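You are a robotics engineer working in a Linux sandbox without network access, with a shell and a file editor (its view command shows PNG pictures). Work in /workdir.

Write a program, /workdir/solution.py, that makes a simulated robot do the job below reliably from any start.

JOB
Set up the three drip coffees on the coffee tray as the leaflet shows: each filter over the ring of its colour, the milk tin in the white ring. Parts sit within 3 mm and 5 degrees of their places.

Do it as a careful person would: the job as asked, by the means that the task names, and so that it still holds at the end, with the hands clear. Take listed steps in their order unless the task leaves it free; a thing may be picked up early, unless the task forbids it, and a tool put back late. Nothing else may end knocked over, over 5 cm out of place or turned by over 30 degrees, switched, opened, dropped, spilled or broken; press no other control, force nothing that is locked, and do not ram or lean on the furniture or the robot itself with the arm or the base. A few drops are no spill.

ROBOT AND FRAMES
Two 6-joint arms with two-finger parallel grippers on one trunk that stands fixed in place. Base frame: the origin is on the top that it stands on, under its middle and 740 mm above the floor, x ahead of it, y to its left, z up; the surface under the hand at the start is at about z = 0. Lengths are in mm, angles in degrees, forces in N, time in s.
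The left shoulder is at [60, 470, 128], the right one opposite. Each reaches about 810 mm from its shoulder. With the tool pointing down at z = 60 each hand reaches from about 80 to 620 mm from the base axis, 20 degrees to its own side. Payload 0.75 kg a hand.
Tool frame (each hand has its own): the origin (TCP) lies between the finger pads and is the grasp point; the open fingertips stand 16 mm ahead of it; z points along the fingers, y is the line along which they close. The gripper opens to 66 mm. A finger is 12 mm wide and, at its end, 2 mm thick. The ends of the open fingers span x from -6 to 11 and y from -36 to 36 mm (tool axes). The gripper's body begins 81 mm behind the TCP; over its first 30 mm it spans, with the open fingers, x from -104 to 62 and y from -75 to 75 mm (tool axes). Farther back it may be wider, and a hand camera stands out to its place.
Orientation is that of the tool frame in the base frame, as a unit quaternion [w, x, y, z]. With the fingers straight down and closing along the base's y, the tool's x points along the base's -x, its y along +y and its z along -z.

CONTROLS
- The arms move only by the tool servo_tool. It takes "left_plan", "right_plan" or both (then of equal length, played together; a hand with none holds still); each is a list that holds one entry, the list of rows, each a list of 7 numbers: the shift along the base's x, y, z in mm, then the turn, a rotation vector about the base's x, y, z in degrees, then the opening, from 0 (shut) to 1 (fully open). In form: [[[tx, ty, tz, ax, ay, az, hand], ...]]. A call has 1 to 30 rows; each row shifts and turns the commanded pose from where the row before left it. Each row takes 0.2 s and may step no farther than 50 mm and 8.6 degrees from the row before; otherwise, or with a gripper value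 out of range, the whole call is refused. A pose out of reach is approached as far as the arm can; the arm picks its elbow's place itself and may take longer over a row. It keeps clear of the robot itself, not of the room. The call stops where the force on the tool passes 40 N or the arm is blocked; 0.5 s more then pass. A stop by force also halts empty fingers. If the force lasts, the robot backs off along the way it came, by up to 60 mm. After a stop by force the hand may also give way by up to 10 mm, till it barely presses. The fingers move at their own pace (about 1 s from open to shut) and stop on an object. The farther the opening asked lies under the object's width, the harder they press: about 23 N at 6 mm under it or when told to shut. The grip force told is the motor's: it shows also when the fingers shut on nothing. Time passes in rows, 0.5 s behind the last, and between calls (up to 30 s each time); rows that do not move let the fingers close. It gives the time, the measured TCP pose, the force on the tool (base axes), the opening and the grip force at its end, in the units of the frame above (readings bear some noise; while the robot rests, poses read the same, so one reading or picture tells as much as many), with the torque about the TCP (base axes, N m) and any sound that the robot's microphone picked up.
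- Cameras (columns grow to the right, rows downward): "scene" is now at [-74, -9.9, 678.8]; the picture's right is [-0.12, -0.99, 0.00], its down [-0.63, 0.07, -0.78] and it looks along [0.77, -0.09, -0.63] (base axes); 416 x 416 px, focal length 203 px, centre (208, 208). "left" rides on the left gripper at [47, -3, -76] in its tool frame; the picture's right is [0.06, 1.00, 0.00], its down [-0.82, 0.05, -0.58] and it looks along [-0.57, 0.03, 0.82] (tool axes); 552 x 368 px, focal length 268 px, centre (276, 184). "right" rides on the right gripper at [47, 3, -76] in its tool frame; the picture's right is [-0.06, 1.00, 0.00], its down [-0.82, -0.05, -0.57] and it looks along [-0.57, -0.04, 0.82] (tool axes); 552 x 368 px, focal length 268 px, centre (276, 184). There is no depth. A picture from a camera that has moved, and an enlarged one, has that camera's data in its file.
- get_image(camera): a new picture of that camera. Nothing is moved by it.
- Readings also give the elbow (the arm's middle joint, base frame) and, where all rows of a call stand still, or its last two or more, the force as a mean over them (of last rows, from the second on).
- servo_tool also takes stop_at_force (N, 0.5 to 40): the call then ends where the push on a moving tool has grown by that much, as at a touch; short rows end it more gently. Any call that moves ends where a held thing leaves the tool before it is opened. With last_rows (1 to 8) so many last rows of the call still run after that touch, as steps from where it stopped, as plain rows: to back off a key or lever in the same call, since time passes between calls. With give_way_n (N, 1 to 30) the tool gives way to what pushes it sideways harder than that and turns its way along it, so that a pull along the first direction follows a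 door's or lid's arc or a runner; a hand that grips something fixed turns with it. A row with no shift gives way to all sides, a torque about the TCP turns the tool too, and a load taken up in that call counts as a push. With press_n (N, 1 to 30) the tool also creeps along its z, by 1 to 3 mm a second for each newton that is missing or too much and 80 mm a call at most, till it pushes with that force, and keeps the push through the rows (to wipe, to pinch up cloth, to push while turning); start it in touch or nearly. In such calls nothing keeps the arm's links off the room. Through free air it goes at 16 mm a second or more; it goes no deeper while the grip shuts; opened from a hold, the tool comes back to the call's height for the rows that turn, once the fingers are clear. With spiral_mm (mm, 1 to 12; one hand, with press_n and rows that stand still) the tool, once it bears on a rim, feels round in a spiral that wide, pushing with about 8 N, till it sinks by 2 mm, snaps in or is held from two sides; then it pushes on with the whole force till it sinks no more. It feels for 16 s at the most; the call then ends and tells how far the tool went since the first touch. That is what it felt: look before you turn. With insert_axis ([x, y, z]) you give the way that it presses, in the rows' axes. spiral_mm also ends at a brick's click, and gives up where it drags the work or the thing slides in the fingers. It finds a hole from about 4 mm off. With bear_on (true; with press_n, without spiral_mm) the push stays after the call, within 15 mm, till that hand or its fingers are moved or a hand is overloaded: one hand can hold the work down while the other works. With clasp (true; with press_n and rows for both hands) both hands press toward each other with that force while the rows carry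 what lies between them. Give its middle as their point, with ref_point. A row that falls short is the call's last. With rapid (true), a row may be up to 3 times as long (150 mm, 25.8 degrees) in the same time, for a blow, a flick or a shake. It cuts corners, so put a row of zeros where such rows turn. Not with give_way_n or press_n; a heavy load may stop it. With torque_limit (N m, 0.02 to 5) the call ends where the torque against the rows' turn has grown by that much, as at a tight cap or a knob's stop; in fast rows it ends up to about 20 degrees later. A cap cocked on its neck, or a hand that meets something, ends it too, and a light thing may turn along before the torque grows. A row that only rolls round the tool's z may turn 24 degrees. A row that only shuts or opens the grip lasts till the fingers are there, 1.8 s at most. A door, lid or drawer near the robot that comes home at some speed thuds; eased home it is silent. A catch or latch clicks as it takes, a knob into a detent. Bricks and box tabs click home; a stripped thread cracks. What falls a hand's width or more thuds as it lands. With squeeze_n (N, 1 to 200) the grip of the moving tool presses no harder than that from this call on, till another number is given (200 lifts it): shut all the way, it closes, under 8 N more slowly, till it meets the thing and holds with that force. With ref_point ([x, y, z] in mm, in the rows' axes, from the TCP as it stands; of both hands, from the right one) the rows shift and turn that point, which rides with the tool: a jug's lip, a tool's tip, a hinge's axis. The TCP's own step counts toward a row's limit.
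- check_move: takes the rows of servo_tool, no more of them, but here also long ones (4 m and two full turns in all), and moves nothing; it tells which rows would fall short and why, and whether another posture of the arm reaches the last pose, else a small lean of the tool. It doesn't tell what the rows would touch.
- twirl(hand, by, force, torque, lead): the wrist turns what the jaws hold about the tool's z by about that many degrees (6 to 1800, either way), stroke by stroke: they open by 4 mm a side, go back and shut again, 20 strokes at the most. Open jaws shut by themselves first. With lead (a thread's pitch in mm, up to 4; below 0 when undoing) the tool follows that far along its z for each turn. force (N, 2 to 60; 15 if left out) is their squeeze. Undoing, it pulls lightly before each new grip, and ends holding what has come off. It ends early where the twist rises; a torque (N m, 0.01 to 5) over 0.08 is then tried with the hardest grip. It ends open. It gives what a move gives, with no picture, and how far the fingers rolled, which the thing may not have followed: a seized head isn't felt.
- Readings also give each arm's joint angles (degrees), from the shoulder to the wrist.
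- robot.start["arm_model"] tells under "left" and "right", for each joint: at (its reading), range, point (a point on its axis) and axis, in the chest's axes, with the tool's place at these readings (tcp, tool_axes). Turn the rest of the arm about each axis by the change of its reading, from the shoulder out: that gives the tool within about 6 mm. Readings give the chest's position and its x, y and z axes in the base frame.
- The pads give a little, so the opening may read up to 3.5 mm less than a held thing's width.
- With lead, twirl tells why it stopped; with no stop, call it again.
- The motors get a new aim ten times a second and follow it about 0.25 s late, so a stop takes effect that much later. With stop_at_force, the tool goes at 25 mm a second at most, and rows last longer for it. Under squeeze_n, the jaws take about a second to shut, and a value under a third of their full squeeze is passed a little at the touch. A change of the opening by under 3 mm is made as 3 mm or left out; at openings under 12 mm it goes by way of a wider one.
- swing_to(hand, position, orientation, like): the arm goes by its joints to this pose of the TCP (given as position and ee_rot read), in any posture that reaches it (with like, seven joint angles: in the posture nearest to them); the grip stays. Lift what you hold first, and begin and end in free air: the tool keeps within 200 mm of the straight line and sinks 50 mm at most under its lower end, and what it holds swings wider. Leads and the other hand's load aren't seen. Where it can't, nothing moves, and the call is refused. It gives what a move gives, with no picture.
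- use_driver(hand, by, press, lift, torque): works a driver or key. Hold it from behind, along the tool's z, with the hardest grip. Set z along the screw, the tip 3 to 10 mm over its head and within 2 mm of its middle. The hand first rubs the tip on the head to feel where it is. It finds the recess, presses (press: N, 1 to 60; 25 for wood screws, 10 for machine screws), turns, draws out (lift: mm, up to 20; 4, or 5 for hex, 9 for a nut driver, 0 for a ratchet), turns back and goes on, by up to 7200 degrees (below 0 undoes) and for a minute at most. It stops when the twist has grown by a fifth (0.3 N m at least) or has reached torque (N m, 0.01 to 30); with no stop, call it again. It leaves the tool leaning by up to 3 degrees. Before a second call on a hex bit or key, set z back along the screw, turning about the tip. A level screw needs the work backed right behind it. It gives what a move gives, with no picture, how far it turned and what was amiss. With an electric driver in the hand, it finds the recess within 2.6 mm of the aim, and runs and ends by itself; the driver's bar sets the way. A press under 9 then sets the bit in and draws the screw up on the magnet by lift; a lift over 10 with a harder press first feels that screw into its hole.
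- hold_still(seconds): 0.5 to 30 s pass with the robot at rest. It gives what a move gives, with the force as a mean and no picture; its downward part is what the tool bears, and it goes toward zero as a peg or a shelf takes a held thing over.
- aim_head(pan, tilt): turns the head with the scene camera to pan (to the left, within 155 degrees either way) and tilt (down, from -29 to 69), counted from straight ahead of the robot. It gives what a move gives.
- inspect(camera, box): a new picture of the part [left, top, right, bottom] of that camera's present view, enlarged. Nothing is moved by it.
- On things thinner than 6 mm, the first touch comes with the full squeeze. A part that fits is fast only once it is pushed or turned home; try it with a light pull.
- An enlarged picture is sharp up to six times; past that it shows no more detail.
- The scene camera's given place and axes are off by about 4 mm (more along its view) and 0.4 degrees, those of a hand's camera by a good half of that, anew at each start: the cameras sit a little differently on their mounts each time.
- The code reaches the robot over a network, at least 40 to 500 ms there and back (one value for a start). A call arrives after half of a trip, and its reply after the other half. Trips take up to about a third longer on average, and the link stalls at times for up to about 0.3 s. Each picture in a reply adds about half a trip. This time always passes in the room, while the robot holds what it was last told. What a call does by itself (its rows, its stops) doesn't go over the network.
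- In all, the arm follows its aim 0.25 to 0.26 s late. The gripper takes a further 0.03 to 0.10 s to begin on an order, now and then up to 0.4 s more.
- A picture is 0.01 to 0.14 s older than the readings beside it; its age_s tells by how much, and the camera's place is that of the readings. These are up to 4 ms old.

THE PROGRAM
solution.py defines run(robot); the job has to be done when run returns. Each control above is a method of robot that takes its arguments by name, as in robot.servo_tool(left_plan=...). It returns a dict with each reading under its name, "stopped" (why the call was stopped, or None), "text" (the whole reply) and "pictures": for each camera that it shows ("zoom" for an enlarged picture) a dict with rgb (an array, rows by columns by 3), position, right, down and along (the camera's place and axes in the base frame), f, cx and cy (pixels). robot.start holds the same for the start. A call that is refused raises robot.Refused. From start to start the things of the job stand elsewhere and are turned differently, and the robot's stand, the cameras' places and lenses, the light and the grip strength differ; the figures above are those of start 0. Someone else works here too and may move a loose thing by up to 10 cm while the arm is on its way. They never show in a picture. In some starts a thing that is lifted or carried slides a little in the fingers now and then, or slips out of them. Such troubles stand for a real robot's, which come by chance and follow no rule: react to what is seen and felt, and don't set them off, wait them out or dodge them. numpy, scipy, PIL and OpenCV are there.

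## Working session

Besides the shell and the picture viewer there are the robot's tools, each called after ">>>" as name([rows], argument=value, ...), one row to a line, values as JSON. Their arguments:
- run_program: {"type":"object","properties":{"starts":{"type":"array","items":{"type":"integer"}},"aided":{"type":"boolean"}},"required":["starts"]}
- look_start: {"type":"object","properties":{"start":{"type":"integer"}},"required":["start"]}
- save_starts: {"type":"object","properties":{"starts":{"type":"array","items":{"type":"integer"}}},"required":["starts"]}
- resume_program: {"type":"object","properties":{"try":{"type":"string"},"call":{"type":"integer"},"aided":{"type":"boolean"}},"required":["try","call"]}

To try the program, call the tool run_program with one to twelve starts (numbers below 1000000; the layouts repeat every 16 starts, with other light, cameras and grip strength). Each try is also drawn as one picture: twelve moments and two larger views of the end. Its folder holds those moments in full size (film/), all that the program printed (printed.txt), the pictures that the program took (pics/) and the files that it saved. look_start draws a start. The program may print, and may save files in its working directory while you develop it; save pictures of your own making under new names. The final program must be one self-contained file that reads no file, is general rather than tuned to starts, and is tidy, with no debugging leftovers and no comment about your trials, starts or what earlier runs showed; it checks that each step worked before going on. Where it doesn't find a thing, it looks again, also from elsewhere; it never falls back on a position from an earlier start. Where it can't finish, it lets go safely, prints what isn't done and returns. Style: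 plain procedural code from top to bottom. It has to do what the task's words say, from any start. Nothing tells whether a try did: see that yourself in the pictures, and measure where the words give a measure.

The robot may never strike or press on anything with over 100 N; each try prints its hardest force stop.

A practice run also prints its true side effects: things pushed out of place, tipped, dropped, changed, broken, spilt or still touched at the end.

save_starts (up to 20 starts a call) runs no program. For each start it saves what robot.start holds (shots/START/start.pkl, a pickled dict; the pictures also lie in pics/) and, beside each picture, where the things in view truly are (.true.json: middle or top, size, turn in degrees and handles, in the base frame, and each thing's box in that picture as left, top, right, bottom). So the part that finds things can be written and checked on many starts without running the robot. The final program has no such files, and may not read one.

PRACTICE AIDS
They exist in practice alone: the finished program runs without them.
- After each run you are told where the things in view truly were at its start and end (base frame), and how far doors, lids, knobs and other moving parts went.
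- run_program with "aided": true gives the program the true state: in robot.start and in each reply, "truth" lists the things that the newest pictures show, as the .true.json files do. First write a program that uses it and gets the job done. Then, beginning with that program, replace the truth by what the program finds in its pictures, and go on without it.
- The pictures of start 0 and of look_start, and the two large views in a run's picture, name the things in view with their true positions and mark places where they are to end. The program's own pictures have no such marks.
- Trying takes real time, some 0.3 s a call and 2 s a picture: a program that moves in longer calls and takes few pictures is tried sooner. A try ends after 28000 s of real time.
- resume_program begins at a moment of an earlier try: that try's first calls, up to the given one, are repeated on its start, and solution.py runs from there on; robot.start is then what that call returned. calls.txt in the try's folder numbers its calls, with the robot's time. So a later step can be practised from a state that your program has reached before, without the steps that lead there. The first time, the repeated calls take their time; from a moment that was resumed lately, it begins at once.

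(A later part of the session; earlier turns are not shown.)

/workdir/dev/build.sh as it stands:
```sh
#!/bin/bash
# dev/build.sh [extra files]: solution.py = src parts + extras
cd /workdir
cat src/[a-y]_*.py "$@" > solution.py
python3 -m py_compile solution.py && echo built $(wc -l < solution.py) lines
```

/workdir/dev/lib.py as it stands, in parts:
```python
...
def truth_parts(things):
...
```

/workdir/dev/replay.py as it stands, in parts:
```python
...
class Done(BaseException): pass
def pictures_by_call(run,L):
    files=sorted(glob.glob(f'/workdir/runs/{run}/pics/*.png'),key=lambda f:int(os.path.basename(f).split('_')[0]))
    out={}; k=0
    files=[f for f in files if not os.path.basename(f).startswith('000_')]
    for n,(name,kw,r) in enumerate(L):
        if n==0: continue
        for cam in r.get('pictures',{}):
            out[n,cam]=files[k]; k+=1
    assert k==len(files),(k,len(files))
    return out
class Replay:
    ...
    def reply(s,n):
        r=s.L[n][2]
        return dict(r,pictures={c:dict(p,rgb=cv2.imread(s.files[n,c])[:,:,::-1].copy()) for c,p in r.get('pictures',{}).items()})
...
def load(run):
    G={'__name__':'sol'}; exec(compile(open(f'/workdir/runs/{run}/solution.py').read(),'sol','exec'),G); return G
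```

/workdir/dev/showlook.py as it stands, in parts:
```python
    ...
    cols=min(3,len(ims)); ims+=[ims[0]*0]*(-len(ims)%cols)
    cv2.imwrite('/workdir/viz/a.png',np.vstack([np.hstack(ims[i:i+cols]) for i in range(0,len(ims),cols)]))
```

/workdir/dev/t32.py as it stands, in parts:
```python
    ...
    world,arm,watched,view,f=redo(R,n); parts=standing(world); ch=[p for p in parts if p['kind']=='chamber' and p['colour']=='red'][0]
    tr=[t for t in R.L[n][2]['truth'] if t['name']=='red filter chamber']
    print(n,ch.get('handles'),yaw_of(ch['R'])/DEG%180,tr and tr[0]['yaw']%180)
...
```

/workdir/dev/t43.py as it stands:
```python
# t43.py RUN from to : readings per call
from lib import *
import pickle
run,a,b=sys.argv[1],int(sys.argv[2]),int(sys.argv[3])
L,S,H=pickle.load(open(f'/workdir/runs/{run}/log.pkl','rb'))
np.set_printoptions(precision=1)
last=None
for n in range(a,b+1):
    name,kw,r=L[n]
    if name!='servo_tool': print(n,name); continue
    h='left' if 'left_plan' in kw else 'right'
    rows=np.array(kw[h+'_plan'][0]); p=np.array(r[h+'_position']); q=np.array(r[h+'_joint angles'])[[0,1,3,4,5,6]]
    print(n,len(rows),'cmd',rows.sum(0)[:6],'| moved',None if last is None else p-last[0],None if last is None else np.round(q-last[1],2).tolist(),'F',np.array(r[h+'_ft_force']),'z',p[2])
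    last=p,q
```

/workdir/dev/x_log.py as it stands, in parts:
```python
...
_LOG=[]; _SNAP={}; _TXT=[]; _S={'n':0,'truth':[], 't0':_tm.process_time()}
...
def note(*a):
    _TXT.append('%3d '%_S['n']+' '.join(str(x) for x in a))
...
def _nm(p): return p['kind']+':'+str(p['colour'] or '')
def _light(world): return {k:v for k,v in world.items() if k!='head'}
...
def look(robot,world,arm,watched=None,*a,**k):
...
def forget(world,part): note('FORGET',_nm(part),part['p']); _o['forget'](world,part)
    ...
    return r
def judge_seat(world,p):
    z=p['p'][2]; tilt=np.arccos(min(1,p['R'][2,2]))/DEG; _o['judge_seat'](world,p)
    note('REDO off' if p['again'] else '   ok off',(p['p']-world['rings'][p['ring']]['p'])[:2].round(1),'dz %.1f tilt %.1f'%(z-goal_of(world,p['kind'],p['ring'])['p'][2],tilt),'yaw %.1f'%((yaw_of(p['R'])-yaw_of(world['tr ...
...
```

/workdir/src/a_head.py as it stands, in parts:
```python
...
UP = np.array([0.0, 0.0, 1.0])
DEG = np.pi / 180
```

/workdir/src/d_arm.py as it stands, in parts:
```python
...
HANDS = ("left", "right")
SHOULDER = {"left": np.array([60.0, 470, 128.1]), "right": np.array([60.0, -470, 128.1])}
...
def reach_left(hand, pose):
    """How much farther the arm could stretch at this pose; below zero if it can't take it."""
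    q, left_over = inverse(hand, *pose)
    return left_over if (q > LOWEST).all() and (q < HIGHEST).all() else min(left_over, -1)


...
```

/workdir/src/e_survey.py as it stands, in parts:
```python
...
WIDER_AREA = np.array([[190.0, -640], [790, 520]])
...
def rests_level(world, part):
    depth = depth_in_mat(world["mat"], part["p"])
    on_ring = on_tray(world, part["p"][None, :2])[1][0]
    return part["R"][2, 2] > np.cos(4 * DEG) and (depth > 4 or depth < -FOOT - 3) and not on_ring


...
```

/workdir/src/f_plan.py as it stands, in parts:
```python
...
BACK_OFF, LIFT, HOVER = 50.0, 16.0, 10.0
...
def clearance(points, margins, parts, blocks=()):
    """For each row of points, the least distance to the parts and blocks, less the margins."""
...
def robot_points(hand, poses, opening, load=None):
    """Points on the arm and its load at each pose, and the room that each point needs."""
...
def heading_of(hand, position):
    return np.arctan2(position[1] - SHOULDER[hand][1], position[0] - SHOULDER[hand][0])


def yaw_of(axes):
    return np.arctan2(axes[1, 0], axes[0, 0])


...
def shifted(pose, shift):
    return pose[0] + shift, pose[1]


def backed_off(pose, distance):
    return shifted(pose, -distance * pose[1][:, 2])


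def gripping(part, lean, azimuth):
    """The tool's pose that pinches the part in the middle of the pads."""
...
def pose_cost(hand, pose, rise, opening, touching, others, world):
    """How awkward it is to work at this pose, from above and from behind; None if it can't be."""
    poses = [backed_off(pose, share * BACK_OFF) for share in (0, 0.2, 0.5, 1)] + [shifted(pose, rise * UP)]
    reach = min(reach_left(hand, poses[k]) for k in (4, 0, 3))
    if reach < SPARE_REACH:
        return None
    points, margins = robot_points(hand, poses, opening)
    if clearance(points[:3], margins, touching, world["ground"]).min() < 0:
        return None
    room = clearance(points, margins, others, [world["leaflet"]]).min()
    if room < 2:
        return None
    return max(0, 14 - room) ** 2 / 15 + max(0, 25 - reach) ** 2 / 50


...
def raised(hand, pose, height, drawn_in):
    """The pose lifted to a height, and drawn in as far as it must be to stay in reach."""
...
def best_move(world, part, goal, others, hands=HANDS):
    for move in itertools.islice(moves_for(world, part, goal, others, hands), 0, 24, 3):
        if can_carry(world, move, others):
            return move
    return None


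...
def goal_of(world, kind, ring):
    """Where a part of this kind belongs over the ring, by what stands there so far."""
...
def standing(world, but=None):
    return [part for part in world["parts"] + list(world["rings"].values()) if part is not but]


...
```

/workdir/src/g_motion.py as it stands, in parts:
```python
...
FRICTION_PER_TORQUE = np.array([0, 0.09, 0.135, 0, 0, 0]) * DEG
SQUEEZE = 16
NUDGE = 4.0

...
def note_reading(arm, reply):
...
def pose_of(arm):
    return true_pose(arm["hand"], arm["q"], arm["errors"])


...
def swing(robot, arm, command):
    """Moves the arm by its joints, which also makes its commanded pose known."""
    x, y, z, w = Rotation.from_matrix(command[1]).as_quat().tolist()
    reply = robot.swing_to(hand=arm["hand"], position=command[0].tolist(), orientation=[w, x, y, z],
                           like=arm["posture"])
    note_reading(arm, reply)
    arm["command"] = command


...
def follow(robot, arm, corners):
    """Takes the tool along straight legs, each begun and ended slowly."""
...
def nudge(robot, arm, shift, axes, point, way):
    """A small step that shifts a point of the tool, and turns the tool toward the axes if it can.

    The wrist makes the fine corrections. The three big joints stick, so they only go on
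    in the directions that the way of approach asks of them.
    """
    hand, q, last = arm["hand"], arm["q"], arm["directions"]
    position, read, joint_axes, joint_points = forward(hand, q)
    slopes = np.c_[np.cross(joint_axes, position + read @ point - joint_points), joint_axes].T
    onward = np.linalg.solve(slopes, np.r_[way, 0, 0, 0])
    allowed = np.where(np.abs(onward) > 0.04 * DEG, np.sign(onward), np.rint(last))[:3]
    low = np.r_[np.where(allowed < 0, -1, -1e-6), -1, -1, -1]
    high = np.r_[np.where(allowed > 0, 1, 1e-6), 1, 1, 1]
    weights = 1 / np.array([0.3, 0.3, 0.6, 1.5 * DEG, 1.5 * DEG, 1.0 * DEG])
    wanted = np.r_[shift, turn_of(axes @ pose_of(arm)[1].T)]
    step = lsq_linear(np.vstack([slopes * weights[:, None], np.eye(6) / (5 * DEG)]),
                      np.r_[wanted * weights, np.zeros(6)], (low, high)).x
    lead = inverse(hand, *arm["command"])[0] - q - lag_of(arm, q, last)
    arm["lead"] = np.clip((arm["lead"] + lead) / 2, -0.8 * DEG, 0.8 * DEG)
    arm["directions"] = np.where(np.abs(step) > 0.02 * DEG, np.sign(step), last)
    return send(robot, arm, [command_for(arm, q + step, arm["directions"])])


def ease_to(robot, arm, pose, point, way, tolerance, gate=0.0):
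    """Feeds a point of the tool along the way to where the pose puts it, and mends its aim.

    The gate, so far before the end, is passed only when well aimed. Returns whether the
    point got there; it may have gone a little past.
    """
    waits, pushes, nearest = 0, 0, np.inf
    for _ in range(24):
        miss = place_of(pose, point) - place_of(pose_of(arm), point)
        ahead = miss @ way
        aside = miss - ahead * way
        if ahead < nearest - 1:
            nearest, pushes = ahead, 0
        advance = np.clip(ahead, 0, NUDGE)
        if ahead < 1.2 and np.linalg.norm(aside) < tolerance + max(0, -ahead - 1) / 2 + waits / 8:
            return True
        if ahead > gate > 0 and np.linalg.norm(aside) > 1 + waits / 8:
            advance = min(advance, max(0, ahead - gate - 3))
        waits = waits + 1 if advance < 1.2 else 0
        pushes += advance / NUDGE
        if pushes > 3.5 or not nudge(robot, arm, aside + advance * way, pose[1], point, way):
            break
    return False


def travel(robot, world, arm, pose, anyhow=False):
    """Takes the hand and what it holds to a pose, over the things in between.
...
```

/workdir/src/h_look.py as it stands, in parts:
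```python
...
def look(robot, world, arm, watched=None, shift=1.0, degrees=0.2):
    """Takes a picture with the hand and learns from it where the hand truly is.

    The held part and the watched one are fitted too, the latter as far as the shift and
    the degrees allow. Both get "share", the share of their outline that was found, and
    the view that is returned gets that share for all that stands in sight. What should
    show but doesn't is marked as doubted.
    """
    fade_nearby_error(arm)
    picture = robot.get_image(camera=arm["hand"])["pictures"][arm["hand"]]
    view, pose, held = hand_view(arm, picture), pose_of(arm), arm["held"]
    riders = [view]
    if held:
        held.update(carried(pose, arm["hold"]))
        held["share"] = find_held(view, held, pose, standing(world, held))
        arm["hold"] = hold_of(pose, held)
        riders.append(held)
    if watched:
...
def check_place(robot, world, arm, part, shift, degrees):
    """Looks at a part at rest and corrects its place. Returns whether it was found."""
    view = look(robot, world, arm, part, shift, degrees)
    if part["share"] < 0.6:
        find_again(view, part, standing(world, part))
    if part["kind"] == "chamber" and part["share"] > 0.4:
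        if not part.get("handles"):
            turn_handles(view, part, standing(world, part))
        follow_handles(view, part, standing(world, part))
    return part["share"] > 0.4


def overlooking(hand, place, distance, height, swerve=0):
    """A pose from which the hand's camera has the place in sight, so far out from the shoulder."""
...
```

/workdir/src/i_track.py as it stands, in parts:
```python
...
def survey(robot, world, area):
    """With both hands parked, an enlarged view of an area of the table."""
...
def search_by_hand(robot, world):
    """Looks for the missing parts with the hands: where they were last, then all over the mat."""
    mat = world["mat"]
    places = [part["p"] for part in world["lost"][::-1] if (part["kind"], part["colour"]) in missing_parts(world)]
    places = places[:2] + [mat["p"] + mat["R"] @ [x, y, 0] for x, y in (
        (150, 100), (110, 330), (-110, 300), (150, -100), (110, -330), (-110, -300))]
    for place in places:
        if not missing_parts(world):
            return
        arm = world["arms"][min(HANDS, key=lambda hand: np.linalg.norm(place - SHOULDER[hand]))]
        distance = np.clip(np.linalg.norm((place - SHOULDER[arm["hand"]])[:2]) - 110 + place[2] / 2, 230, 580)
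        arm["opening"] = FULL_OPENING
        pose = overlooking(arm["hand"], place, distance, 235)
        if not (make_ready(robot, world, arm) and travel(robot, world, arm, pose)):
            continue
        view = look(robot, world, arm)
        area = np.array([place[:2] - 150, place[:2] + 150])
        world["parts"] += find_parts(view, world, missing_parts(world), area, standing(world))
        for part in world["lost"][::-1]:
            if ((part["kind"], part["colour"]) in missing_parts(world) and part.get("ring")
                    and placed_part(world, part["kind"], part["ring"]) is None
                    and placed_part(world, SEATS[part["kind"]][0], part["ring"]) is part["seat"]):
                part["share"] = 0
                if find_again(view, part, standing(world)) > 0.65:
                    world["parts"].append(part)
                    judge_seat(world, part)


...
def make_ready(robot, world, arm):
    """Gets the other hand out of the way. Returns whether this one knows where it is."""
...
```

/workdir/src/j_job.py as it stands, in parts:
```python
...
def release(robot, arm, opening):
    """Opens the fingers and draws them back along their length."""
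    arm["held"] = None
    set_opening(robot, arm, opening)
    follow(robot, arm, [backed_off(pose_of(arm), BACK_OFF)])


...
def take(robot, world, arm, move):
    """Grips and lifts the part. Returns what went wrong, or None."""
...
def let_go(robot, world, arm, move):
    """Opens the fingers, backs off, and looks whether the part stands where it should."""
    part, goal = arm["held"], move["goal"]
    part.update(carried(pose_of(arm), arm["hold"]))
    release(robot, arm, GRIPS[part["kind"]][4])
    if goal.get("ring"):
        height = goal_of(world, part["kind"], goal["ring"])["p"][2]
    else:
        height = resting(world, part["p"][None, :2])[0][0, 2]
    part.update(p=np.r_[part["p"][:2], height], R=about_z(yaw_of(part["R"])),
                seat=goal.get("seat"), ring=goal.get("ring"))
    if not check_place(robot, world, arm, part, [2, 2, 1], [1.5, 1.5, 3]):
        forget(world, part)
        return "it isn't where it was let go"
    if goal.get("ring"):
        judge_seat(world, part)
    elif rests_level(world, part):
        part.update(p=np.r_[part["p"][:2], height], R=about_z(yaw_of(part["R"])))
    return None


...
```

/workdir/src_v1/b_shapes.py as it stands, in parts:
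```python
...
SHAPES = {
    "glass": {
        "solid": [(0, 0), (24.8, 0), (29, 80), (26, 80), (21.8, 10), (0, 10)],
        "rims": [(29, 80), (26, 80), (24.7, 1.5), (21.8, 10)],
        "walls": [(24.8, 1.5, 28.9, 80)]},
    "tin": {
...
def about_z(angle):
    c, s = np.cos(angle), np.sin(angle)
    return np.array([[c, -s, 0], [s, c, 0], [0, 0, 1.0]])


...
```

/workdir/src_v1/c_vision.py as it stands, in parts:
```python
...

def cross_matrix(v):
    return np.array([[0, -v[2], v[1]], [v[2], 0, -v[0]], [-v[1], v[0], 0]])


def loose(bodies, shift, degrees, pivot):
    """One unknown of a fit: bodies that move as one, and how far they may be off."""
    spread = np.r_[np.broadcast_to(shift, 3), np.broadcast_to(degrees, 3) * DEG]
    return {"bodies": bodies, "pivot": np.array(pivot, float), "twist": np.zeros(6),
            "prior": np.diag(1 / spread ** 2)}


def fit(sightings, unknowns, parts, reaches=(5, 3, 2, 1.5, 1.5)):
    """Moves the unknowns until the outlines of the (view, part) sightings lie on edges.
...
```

View /workdir/runs/017_start13/film.png

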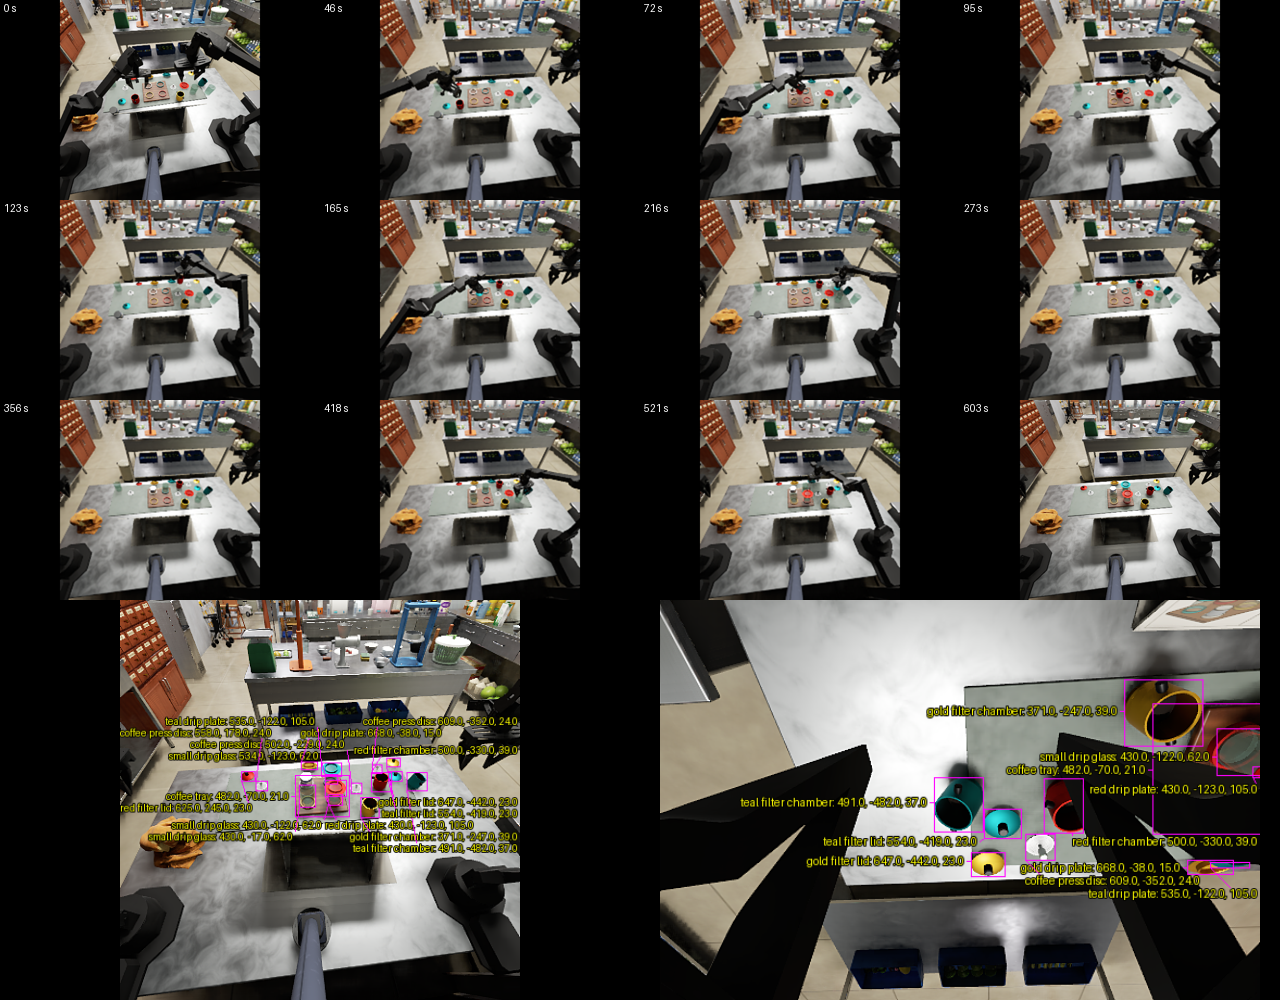

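```bash
cd /workdir/dev && export OMP_NUM_THREADS=1 && cat > t46.py <<'E'
from lib import *
from replay import *
R=Replay('017_start13'); 
w=R.S[min(k for k in R.S if not isinstance(k,str))][0]
part=[p for p in w['parts'] if p['kind']=='plate' and p['colour']=='gold'][0]
print(part['p'],part['R'][:,2])
others=standing(w,part)
for hand in HANDS:
  for lean in (56,60,64,68,72,76,80):
    out=[]
    for sw in (-24,-12,0,12,24):
        pose=gripping(part,lean*DEG,heading_of(hand,part['p'])+sw*DEG)
        poses=[backed_off(pose,s*BACK_OFF) for s in (0,.2,.5,1)]+[shifted(pose,LIFT*UP)]
        reach=min(reach_left(hand,poses[k]) for k in (4,0,3))
        pts,m=robot_points(hand,poses,66)
        out.append('r%4.0f p%4.1f g%4.1f o%4.0f'%(reach,clearance(pts[:3],m,[part]).min(),clearance(pts[:3],m,[],w['ground']).min(),clearance(pts,m,others,[w['leaflet']]).min()))
    print(hand,lean,' | '.join(out))
E
python3 t46.py
```

```text
[670.17 -35.56   5.13] [ 0.3  -0.    0.95]
left 56 r -75 p 0.5 g 3.3 o  16 | r -62 p 0.5 g 4.1 o  16 | r -58 p 0.5 g 5.4 o  16 | r -62 p 0.5 g 7.1 o  16 | r -75 p 0.5 g 6.2 o  16
left 60 r -65 p 0.5 g 3.1 o  16 | r -52 p 0.5 g 3.9 o  16 | r -47 p 0.5 g 5.2 o  16 | r -51 p 0.5 g 6.8 o  14 | r -65 p 0.5 g 6.6 o  10
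left 64 r -56 p 0.5 g 3.0 o  16 | r -41 p 0.5 g 3.8 o  14 | r -36 p 0.5 g 5.0 o  16 | r -41 p 0.5 g 6.6 o   8 | r -55 p 0.5 g 7.3 o   3
left 68 r -47 p 0.5 g-0.9 o   9 | r -32 p 0.5 g 3.0 o   8 | r -27 p 0.5 g-0.6 o  16 | r -32 p 0.5 g 0.4 o   3 | r -47 p 0.5 g 3.5 o  -3
left 72 r -40 p-0.1 g-8.4 o   2 | r -24 p-0.1 g-2.6 o   2 | r -18 p-0.1 g-6.9 o  10 | r -23 p-0.1 g-7.3 o  -2 | r -39 p-0.1 g-4.3 o  -7
left 76 r -33 p-1.0 g-14.7 o  -5 | r -17 p-1.0 g-8.9 o   0 | r -11 p-1.0 g-9.2 o   7 | r -16 p-1.0 g-12.2 o  -4 | r -32 p-1.0 g-10.9 o  -7
left 80 r -28 p-1.5 g-20.9 o  -5 | r -11 p-1.5 g-15.3 o  -2 | r  -5 p-1.5 g-15.7 o   2 | r -10 p-1.5 g-17.1 o  -6 | r -27 p-1.5 g-16.6 o  -7
right 56 r -34 p 0.5 g 8.0 o  13 | r -21 p 0.5 g 7.5 o  16 | r -17 p 0.5 g 5.9 o  16 | r -22 p 0.5 g 4.5 o  16 | r -35 p 0.5 g 3.5 o  16
right 60 r -24 p 0.5 g 7.6 o  10 | r -10 p 0.5 g 7.2 o  16 | r  -6 p 0.5 g 5.7 o  16 | r -11 p 0.5 g 4.3 o  16 | r -25 p 0.5 g 3.3 o  16
right 64 r -14 p 0.5 g 7.0 o   6 | r  -1 p 0.5 g 7.0 o  14 | r  -1 p 0.5 g 5.3 o  14 | r  -1 p 0.5 g 4.1 o  16 | r -15 p 0.5 g 3.2 o  12
right 68 r  -5 p 0.5 g 4.2 o   2 | r  -1 p 0.5 g 1.5 o   6 | r  15 p 0.5 g-0.3 o   5 | r  -1 p 0.5 g 0.5 o   9 | r  -6 p 0.5 g 1.0 o   6
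right 72 r  -1 p-0.1 g-3.6 o   0 | r  18 p-0.1 g-6.3 o  -1 | r  -1 p-0.1 g-5.9 o  -2 | r  18 p-0.1 g-4.7 o   2 | r  -1 p-0.1 g-6.5 o  14
right 76 r  -1 p-1.0 g-10.2 o  -2 | r  -1 p-1.0 g-11.4 o  -7 | r  -1 p-1.0 g-12.4 o  -7 | r  25 p-1.0 g-7.4 o  -4 | r  -1 p-1.0 g-12.8 o   6
right 80 r  -1 p-1.5 g-16.9 o  -3 | r  -1 p-1.5 g-16.5 o  -7 | r  -1 p-1.5 g-14.8 o  -7 | r  31 p-1.5 g-13.7 o  -6 | r  -1 p-1.5 g-19.1 o   0
```

```bash
cd /workdir/dev && export OMP_NUM_THREADS=1 && cat > t47.py <<'E'
from lib import *
from replay import *
R=Replay('017_start8')
ims=[]
for n in range(350,394):
    name,kw,r=R.L[n]
    if name=='get_image' and kw['camera']!='scene':
        ims.append(cv2.putText(R.reply(n)['pictures'][kw['camera']]['rgb'][:,:,::-1].copy(),str(n),(4,360),0,.5,(0,255,255),1))
    for t in r.get('truth',[]):
        if 'red filter chamber' in t['name'] and r.get('pictures'): tt=(n,t)
print(tt)
ims=ims[:6]; ims+=[ims[0]*0]*(-len(ims)%3)
cv2.imwrite('/workdir/viz/a.png',np.vstack([np.hstack(ims[i:i+3]) for i in range(0,len(ims),3)]))
E
python3 t47.py; python3 t43.py 017_start8 352 358; python3 -c "
import pickle
L,S,H=pickle.load(open('/workdir/runs/017_start8/log.pkl','rb'))
print(L[355][2]['text'])"
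```

```text
(393, {'name': 'red filter chamber', 'centre': [416.0, 181.0, 40.0], 'size': [80.0, 57.0, 62.0], 'yaw': 166.0, 'tilt': 71, 'foot_top_z': [-11.0, 91.0]})
352 2 cmd [0. 0. 0. 0. 0. 0.] | moved None None F [-2.   2.2  1.4] z 77.0
353 6 cmd [ 0.5 -0.  26.9 -0.6 -0.7 -0.1] | moved [ 0.4  1.2 13.7] [-0.1, -1.4, -1.1, 3.0, 2.4, -3.9] F [ 1.4  0.5 -2.2] z 90.7
354 get_image
355 16 cmd [  2.4  11.5 165.3   0.9  -1.4   2.3] | moved [ 4.7  3.2 98.9] [0.0, -7.3, -10.5, 10.9, 15.7, -14.2] F [ 0.9 -0.6 -0.7] z 189.6
356 swing_to
357 2 cmd [0. 0. 0. 0. 0. 0.] | moved [0.  0.2 0.7] [0.0, -0.1, 0.0, -0.1, -0.1, 0.1] F [ 0.8 -0.9 -1. ] z 190.3
358 9 cmd [-27.9  10.7  48.9  -0.8  -0.8   0.1] | moved [-25.4  13.1  42.8] [2.3, -6.2, -0.7, 1.3, 7.3, -1.4] F [ 0.8 -0.1 -2.7] z 233.1
time: 625.3
left_position: [393.1, 125.5, 189.6]
left_ee_rot: [0.327, 0.218, 0.918, -0.053]
left_ft_force: [0.9, -0.6, -0.7]
left_torque: [0.02, 0.06, -0.04]
left_opening: 32.1
left_gripper_force: 0.0
left_joint angles: [53.7, 3.6, 0.0, 101.5, -27.8, 44.0, 41.8]
left_elbow: [106.1, 407.1, 423.9]
right_position: [308.0, -467.9, 298.3]
right_ee_rot: [0.012, 0.01, 1.0, -0.017]
right_ft_force: [0.2, -0.6, 0.3]
right_torque: [0.0, 0.0, 0.0]
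right_opening: 66.0
right_gripper_force: 0.1
right_joint angles: [2.0, -20.4, 0.0, 97.3, -2.0, 101.8, 2.7]
right_elbow: [10.9, -472.1, 429.9]
left joints allow a turn about the tool's z of: [210.0, -130.0]
chest position: [-0.2, -0.2, 128.0]
chest axes: [[1.0, 0.0, 0.0], [0.0, 1.0, 0.0], [0.0, 0.0, 1.0]]
head pan, tilt: [-6.1, 50.0]
stopped in row 10 (left hand): the held thing left the tool; the commanded pose is now the measured one
```

View /workdir/viz/a.png

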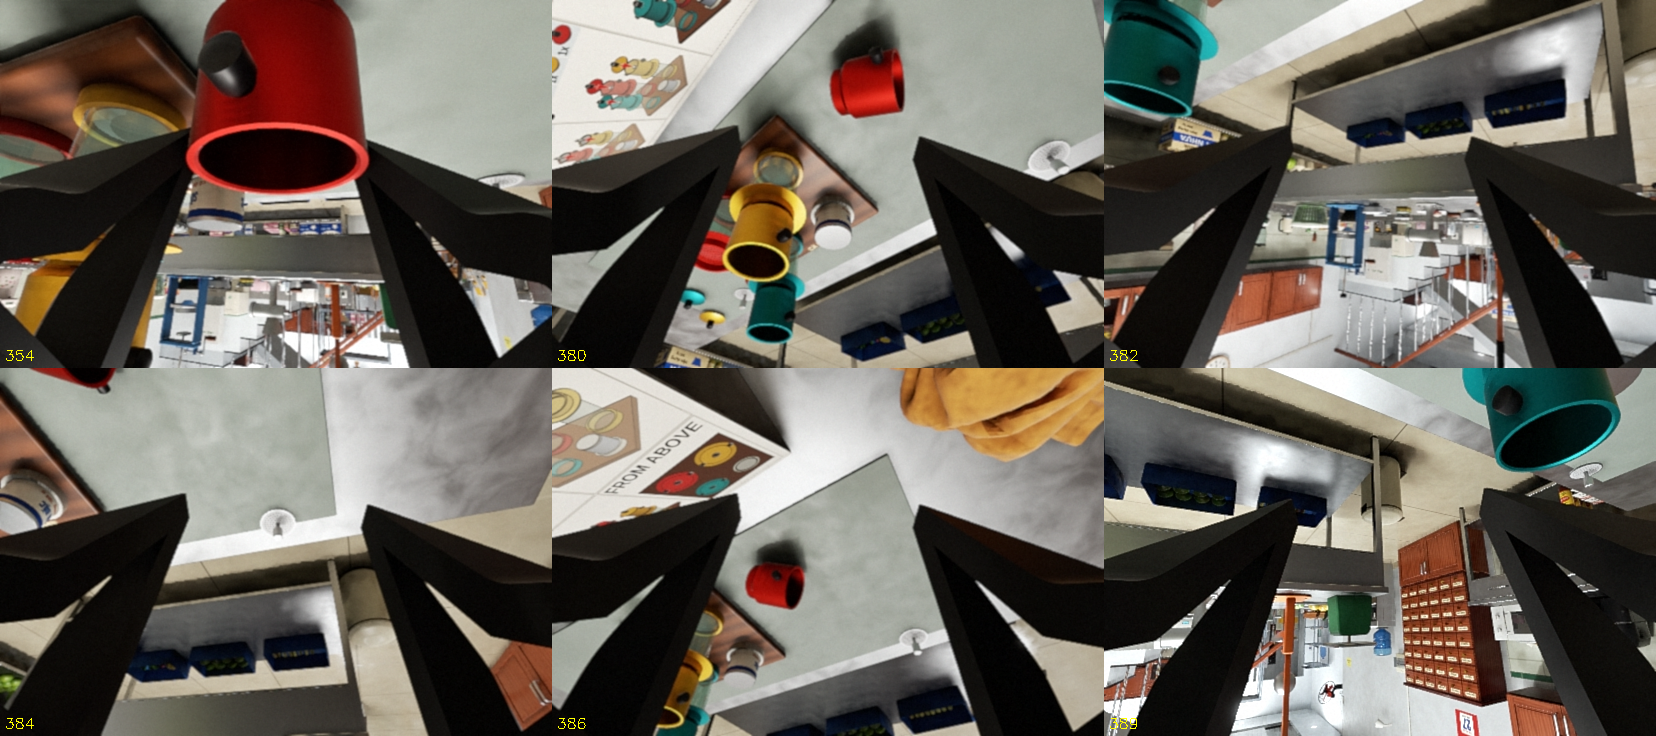

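```bash
cd /workdir && cp -r src src_v2 && python3 - <<'E'
import re
def sub(f,a,b,n=1):
    s=open(f).read(); assert s.count(a)>=1,(f,a); assert n!=1 or s.count(a)==1,(f,a,s.count(a)); open(f,'w').write(s.replace(a,b))
sub('src/c_vision.py','''def cross_matrix(v):
    return np.array([[0, -v[2], v[1]], [v[2], 0, -v[0]], [-v[1], v[0], 0]])


''','')
sub('src/f_plan.py','''    if clearance(points[:3], margins, touching, world["ground"]).min() < 0:
        return None
''','''    snug = clearance(points[:3], margins, touching, world["ground"]).min()
    if snug < 0 and clearance(points[:3], margins / 2, touching, world["ground"]).min() < 0:
        return None
''')
sub('src/f_plan.py','''    return max(0, 14 - room) ** 2 / 15 + max(0, 25 - reach) ** 2 / 50
''','''    return max(0, 14 - room) ** 2 / 15 + max(0, 45 - reach) ** 2 / 220 + 6 * max(0, -snug)
''')
sub('src/g_motion.py','''    The gate, so far before the end, is passed only when well aimed. Returns whether the
    point got there; it may have gone a little past.
    """
    waits, pushes, nearest = 0, 0, np.inf
    for _ in range(24):
''','''    The gate, so far before the end, is passed only when well aimed. Returns whether the
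    point got there, or stuck just short of it and well past the gate.
    """
    waits, pushes, nearest, outside = 0, 0, np.inf, True
    for _ in range(30):
''')
sub('src/g_motion.py','''        advance = np.clip(ahead, 0, NUDGE)
        if ahead < 1.2 and np.linalg.norm(aside) < tolerance + max(0, -ahead - 1) / 2 + waits / 8:
            return True
        if ahead > gate > 0 and np.linalg.norm(aside) > 1 + waits / 8:
            advance = min(advance, max(0, ahead - gate - 3))
        waits = waits + 1 if advance < 1.2 else 0
        pushes += advance / NUDGE
        if pushes > 3.5 or not nudge(robot, arm, aside + advance * way, pose[1], point, way):
            break
    return False
''','''        if outside and ahead < gate:
            waits, outside = 0, False
        advance = np.clip(ahead, 0, NUDGE)
        if ahead < 1.2 and np.linalg.norm(aside) < tolerance + max(0, -ahead - 1) / 2 + waits / 8:
            return True
        if ahead > gate > 0 and np.linalg.norm(aside) > 1.1 + waits / 8:
            advance = min(advance, max(0, ahead - gate - 3))
        waits += advance < 1.2
        pushes += advance / NUDGE / (2 if ahead > gate + 4 > 4 else 1)
        if pushes > 4.5:
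            break
        if not nudge(robot, arm, aside + advance * way, pose[1], point, way):
            return False
    return ahead < (min(gate - 2, 4) if gate else 2.5)
''')
sub('src/g_motion.py','''    arm["lead"] = np.clip((arm["lead"] + lead) / 2, -0.8 * DEG, 0.8 * DEG)''','''    arm["lead"] = np.clip((arm["lead"] + lead) / 2, -MOST_LEAD, MOST_LEAD)''')
sub('src/g_motion.py','''SQUEEZE = 16
''','''MOST_LEAD = np.array([0.8, 0.8, 2.0, 0.8, 2.0, 0.8]) * DEG
SQUEEZE = 16
''')
sub('src/g_motion.py','''    reply = robot.swing_to(hand=arm["hand"], position=command[0].tolist(), orientation=[w, x, y, z],
                           like=arm["posture"])
    note_reading(arm, reply)
''','''    try:
        note_reading(arm, robot.swing_to(hand=arm["hand"], position=command[0].tolist(),
                                         orientation=[w, x, y, z], like=arm["posture"]))
    except robot.Refused:
        command = arm["read"]
''')
sub('src/h_look.py','''    """Looks at a part at rest and corrects its place. Returns whether it was found."""''','''    """Looks at a part at rest and corrects its place. Returns the view if it was found."""''')
sub('src/h_look.py','''    return part["share"] > 0.4


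def overlooking''','''    return view if part["share"] > 0.4 else None


def overlooking''')
sub('src/i_track.py','''        distance = np.clip(np.linalg.norm((place - SHOULDER[arm["hand"]])[:2]) - 110 + place[2] / 2, 230, 580)
''','''        distance = np.interp(np.linalg.norm((place - SHOULDER[arm["hand"]])[:2]),
                             [310, 480, 640, 760], [230, 400, 470, 500])
''')
sub('src/i_track.py','''judge_seat(world, part)


def resurvey''','''judge_seat(view, world, part)


def resurvey''')
s=open('src/i_track.py').read(); i=s.index('def judge_seat')
s=s[:i]+'''def set_level(view, world, part, height):
    """Fits a part anew that is known to stand level at that height."""
    rim = part["p"] + part["R"][:, 2] * SHAPES[part["kind"]]["rims"][0][1]
    part.update(p=np.r_[rim[:2], height], R=about_z(yaw_of(part["R"])))
    fit([(view, part)], [loose([part], [1.5, 1.5, 0.2], [0.05, 0.05, 0.5], part["p"])],
        standing(world, part), (2.5, 2, 1.5))


def judge_seat(view, world, part):
    """Notes how a part over its ring is amiss, if it is, and whether to set it once more."""
    goal = goal_of(world, part["kind"], part["ring"])
    seated = abs(part["p"][2] - goal["p"][2]) < 2.5 and part["R"][2, 2] > np.cos(4.5 * DEG)
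    if seated:
        set_level(view, world, part, goal["p"][2])
    off = np.linalg.norm((part["p"] - world["rings"][part["ring"]]["p"])[:2])
    mendable = np.linalg.norm((part["p"] - goal["p"])[:2]) > 1 and part["kind"] != "disc"
    turned = 0
    if part["kind"] == "chamber":
        turned = abs((yaw_of(part["R"]) - yaw_of(goal["R"]) + np.pi / 2) % np.pi - np.pi / 2)
    part["fault"] = ("doesn't sit level" if not seated else "is off its place" if off > 3
                     else "is turned" if turned > 5 * DEG else None)
    part["settings"] = part.get("settings", 0) + 1
    part["again"] = (part["settings"] < (5 if part["fault"] else 3)
                     and (not seated or turned > 3 * DEG or off > 2.2 and mendable))


'''
open('src/i_track.py','w').write(s)
sub('src/j_job.py','''    if not check_place(robot, world, arm, part, [2, 2, 1], [1.5, 1.5, 3]):
        forget(world, part)
        return "it isn't where it was let go"
    if goal.get("ring"):
        judge_seat(world, part)
    elif rests_level(world, part):
        part.update(p=np.r_[part["p"][:2], height], R=about_z(yaw_of(part["R"])))
''','''    if not (view := check_place(robot, world, arm, part, [2, 2, 1], [1.5, 1.5, 3])):
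        forget(world, part)
        return "it isn't where it was let go"
    if goal.get("ring"):
        judge_seat(view, world, part)
    elif rests_level(world, part):
        set_level(view, world, part, height)
''')
sub('dev/x_log.py','def judge_seat(world,p):','def judge_seat(view,world,p):')
sub('dev/x_log.py',"_o['judge_seat'](world,p)","_o['judge_seat'](view,world,p)")
E
cat > dev/t48.py <<'E'
# redo the after-release looks with the present judge; compare with truth
from lib import *
from replay import *
import copy,re
for run in sys.argv[1:]:
    R=Replay(run); lines=open(f'/workdir/runs/{run}/notes.txt').read().split('\n')
    for l in lines:
        if 'ok off' in l or 'REDO off' in l:
            n=int(l.split()[0]); world,arm,part,a=copy.deepcopy(R.S[n]); R.n=n-1
            view=check_place(R,world,arm,part,*a); judge_seat(view,world,part)
            tr=[t for t in R.L[n][2].get('truth',[])]; tray=[t for t in tr if 'tray' in t['name']]
            ts=[t for t in truth_parts(tr) if t['kind']==part['kind'] and np.linalg.norm(t['p']-part['p'])<12]
            rs=[t for t in truth_parts(tr) if t['kind']=='ring' and t['colour']==part['ring']]
            print(run[4:],n,part['kind'],'old',l.split('off')[1][:14],'new',(part['p']-world['rings'][part['ring']]['p'])[:2].round(1),'true',(ts[0]['p']-rs[0]['p'])[:2] if ts and rs else '','AGAIN' if part['again'] else '')
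E
cd dev && OMP_NUM_THREADS=1 python3 t48.py 017_start2 017_start8 017_start6
```

```text
start2 115 tin old  [0.7 2.1] dz  new [-0.1  1.4] true  
start2 136 tin old  [-2.8  0.8] d new [-0.7  1.2] true  
start2 205 tin old  [-2.8  2.4] d new [0.2 0.6] true  
start2 253 tin old  [-2.5 -0. ] d new [-0.6 -0.1] true  
start2 278 glass old  [1.  0.5] dz  new [1.  0.5] true [1. 0.] 
start2 426 glass old  [ 0.4 -1.1] d new [ 0.1 -0.8] true [ 0. -1.] 
start2 450 glass old  [ 0.2 -0.1] d new [ 0.4 -0.2] true [0. 0.] 
start2 475 plate old  [-0.2  0.5] d new [-0.2  0.5] true [0. 0.] 
start2 503 plate old  [-0.7  0.2] d new [-0.8  0.4] true [0. 0.] 
start2 526 plate old  [-0.  -0.3] d new [ 0.  -0.2] true [0. 0.] 
start2 558 chamber old  [-1.1 -0.4] d new [-1.1 -0.4] true [ 0. -1.] 
start2 580 chamber old  [-0.4  0.2] d new [-0.4  0. ] true [0. 0.] 
start2 604 chamber old  [-1.3 -0.4] d new [-1.1 -0.5] true [-1.  0.] 
start2 644 disc old  [-0.6  0.7] d new [-0.5  0.8] true [0. 1.] 
start2 690 disc old  [0.4 0.6] dz  new [0.4 0.6] true [1. 1.] 
start2 725 disc old  [-1.4 -0.6] d new [-1.2 -0.6] true [-1.  0.] 
start2 747 lid old  [0.  0.2] dz  new [0.1 0.2] true [1. 0.] 
start2 782 lid old  [-0.4 -0.2] d new [-0.4 -0.1] true [0. 0.] 
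start2 811 lid old  [-0.8  0.2] d new [-0.7  0.3] true [-1.  0.] 
start8 110 tin old  [-0.2  2.2] d new [ 0.4 -0.2] true  
start8 133 tin old  [-0.4  2.1] d new [0.  0.4] true  
start8 155 tin old  [-0.7  2.4] d new [-0.3  1.4] true  
start8 179 glass old  [-0.5 -0.8] d new [-0.4 -0.7] true [ 0. -1.] 
start8 203 glass old  [-0.2 -0.2] d new [-0.7  0.2] true [-1.  0.] 
start8 230 glass old  [-0.   0.7] d new [0.  0.8] true [0. 1.] 
start8 251 plate old  [ 0.6 -0.6] d new [ 0.7 -0.5] true [ 1. -1.] 
start8 276 plate old  [ 0.2 -0.5] d new [ 0.1 -0.3] true [0. 0.] 
start8 298 plate old  [ 0.7 -0.7] d new [ 0.7 -0.6] true [1. 0.] 
start8 321 chamber old  [ 0.6 -0.3] d new [ 0.7 -0.4] true [ 1. -1.] 
start8 341 chamber old  [ 0.8 -0.3] d new [ 0.9 -0.2] true [1. 0.] 
start6 88 tin old  [0.2 0.3] dz  new [0.1 0.2] true  
start6 115 glass old  [0.5 0.3] dz  new [0.5 0.2] true [1. 0.] 
start6 139 glass old  [ 0.6 -0. ] d new [0.5 0.1] true [1. 0.] 
start6 163 glass old  [ 0.3 -0.3] d new [ 0.3 -0.4] true [ 0. -1.] 
start6 183 plate old  [ 0.6 -0.2] d new [ 0.3 -0.3] true [ 0. -1.] 
start6 208 plate old  [-0.1  0.6] d new [-0.1  0.6] true [0. 0.] 
start6 232 plate old  [ 0.6 -0.8] d new [ 0.5 -0.7] true [ 1. -1.] 
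start6 257 chamber old  [0.5 0.4] dz  new [0.4 0.3] true [0. 0.] 
start6 280 chamber old  [ 0.3 -0.3] d new [ 0.5 -0.2] true [1. 0.] 
start6 304 chamber old  [ 2.  -1.2] d new [ 2.4 -1.3] true [ 2. -1.] AGAIN
start6 327 chamber old  [ 0.1 -0. ] d new [ 0.7 -0.2] true [1. 0.] 
start6 359 disc old  [0.9 0. ] dz  new [1.3 0.3] true [1. 0.] 
start6 394 disc old  [-0.4  0.5] d new [-0.3  0.5] true [0. 0.] 
start6 427 disc old  [ 0.8 -0. ] d new [1.  0.1] true [1. 0.] 
start6 449 lid old  [-0.1  0.5] d new [-0.1  0.4] true [0. 0.] 
start6 468 lid old  [ 0.4 -0.5] d new [ 0.5 -0.5] true [ 0. -1.] 
start6 496 lid old  [ 0.8 -0.1] d new [ 0.9 -0.2] true [0. 0.] 
```

```bash
cd /workdir && cat > dev/x_drop.py <<'E'


# ======== experiment: how parts come to rest after a fall
def set_up(robot, world):
    rng=np.random.default_rng(int(abs(world['tray']['p'][0]*1000)))
    _S['world']=world
    for part in list(world['parts']):
        goal=dict(part,p=np.r_[part['p'][:2],8],R=about_z(yaw_of(part['R'])),seat=None,ring=None,failed=[])
        part['failed']=[dict(hand=h,lean=l*DEG,take=heading_of(h,part['p'])) for h in HANDS for l in (0,8)]
        move=best_move(world,part,goal,standing(world,part))
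        if not move: continue
        arm=world['arms'][move['hand']]
        if not make_ready(robot,world,arm): continue
        t=take(robot,world,arm,move)
        if t:
            note('TROUBLE',t)
            if arm['held']: release(robot,arm,66)
            continue
        h=rng.uniform(30,140); pose=raised(arm['hand'],pose_of(arm),pose_of(arm)[0][2]+h,0)
        follow(robot,arm,[pose]); arm['held']=None
        arm['opening']=min(66,arm['width']+6)
        follow(robot,arm,[raised(arm['hand'],pose,pose[0][2]+40,20)])
        r=robot.hold_still(seconds=2)
        arm['opening']=66
        d=np.interp(np.linalg.norm((part['p']-SHOULDER[arm['hand']])[:2]),[310,480,640,760],[230,400,470,500])
        travel(robot,world,arm,overlooking(arm['hand'],part['p'],d,235),True)
        look(robot,world,arm)
        ts=[t for t in _LOG[-1][2].get('truth',[]) if part['kind'] in t['name'].split() and (part['colour'] or '') in t['name']]
        t=min(ts,key=lambda t:np.linalg.norm(np.array(t['centre'])-part['p']),default=None)
        note('DROP',_nm(part),part['p'].round(),'h %.0f lean %.0f'%(h+16,move['lean']/DEG),t and (t['centre'],t['tilt'],t['yaw']))
        if t: part['p'][:2]=t['centre'][:2]
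    _SNAP['r%d'%(_S['n']+1)]=_cp.deepcopy(_light(world)); survey(robot,world,WIDER_AREA)
def report(world): pass
E
dev/build.sh dev/x_log.py dev/x_drop.py
```

```text
built 2210 lines
```

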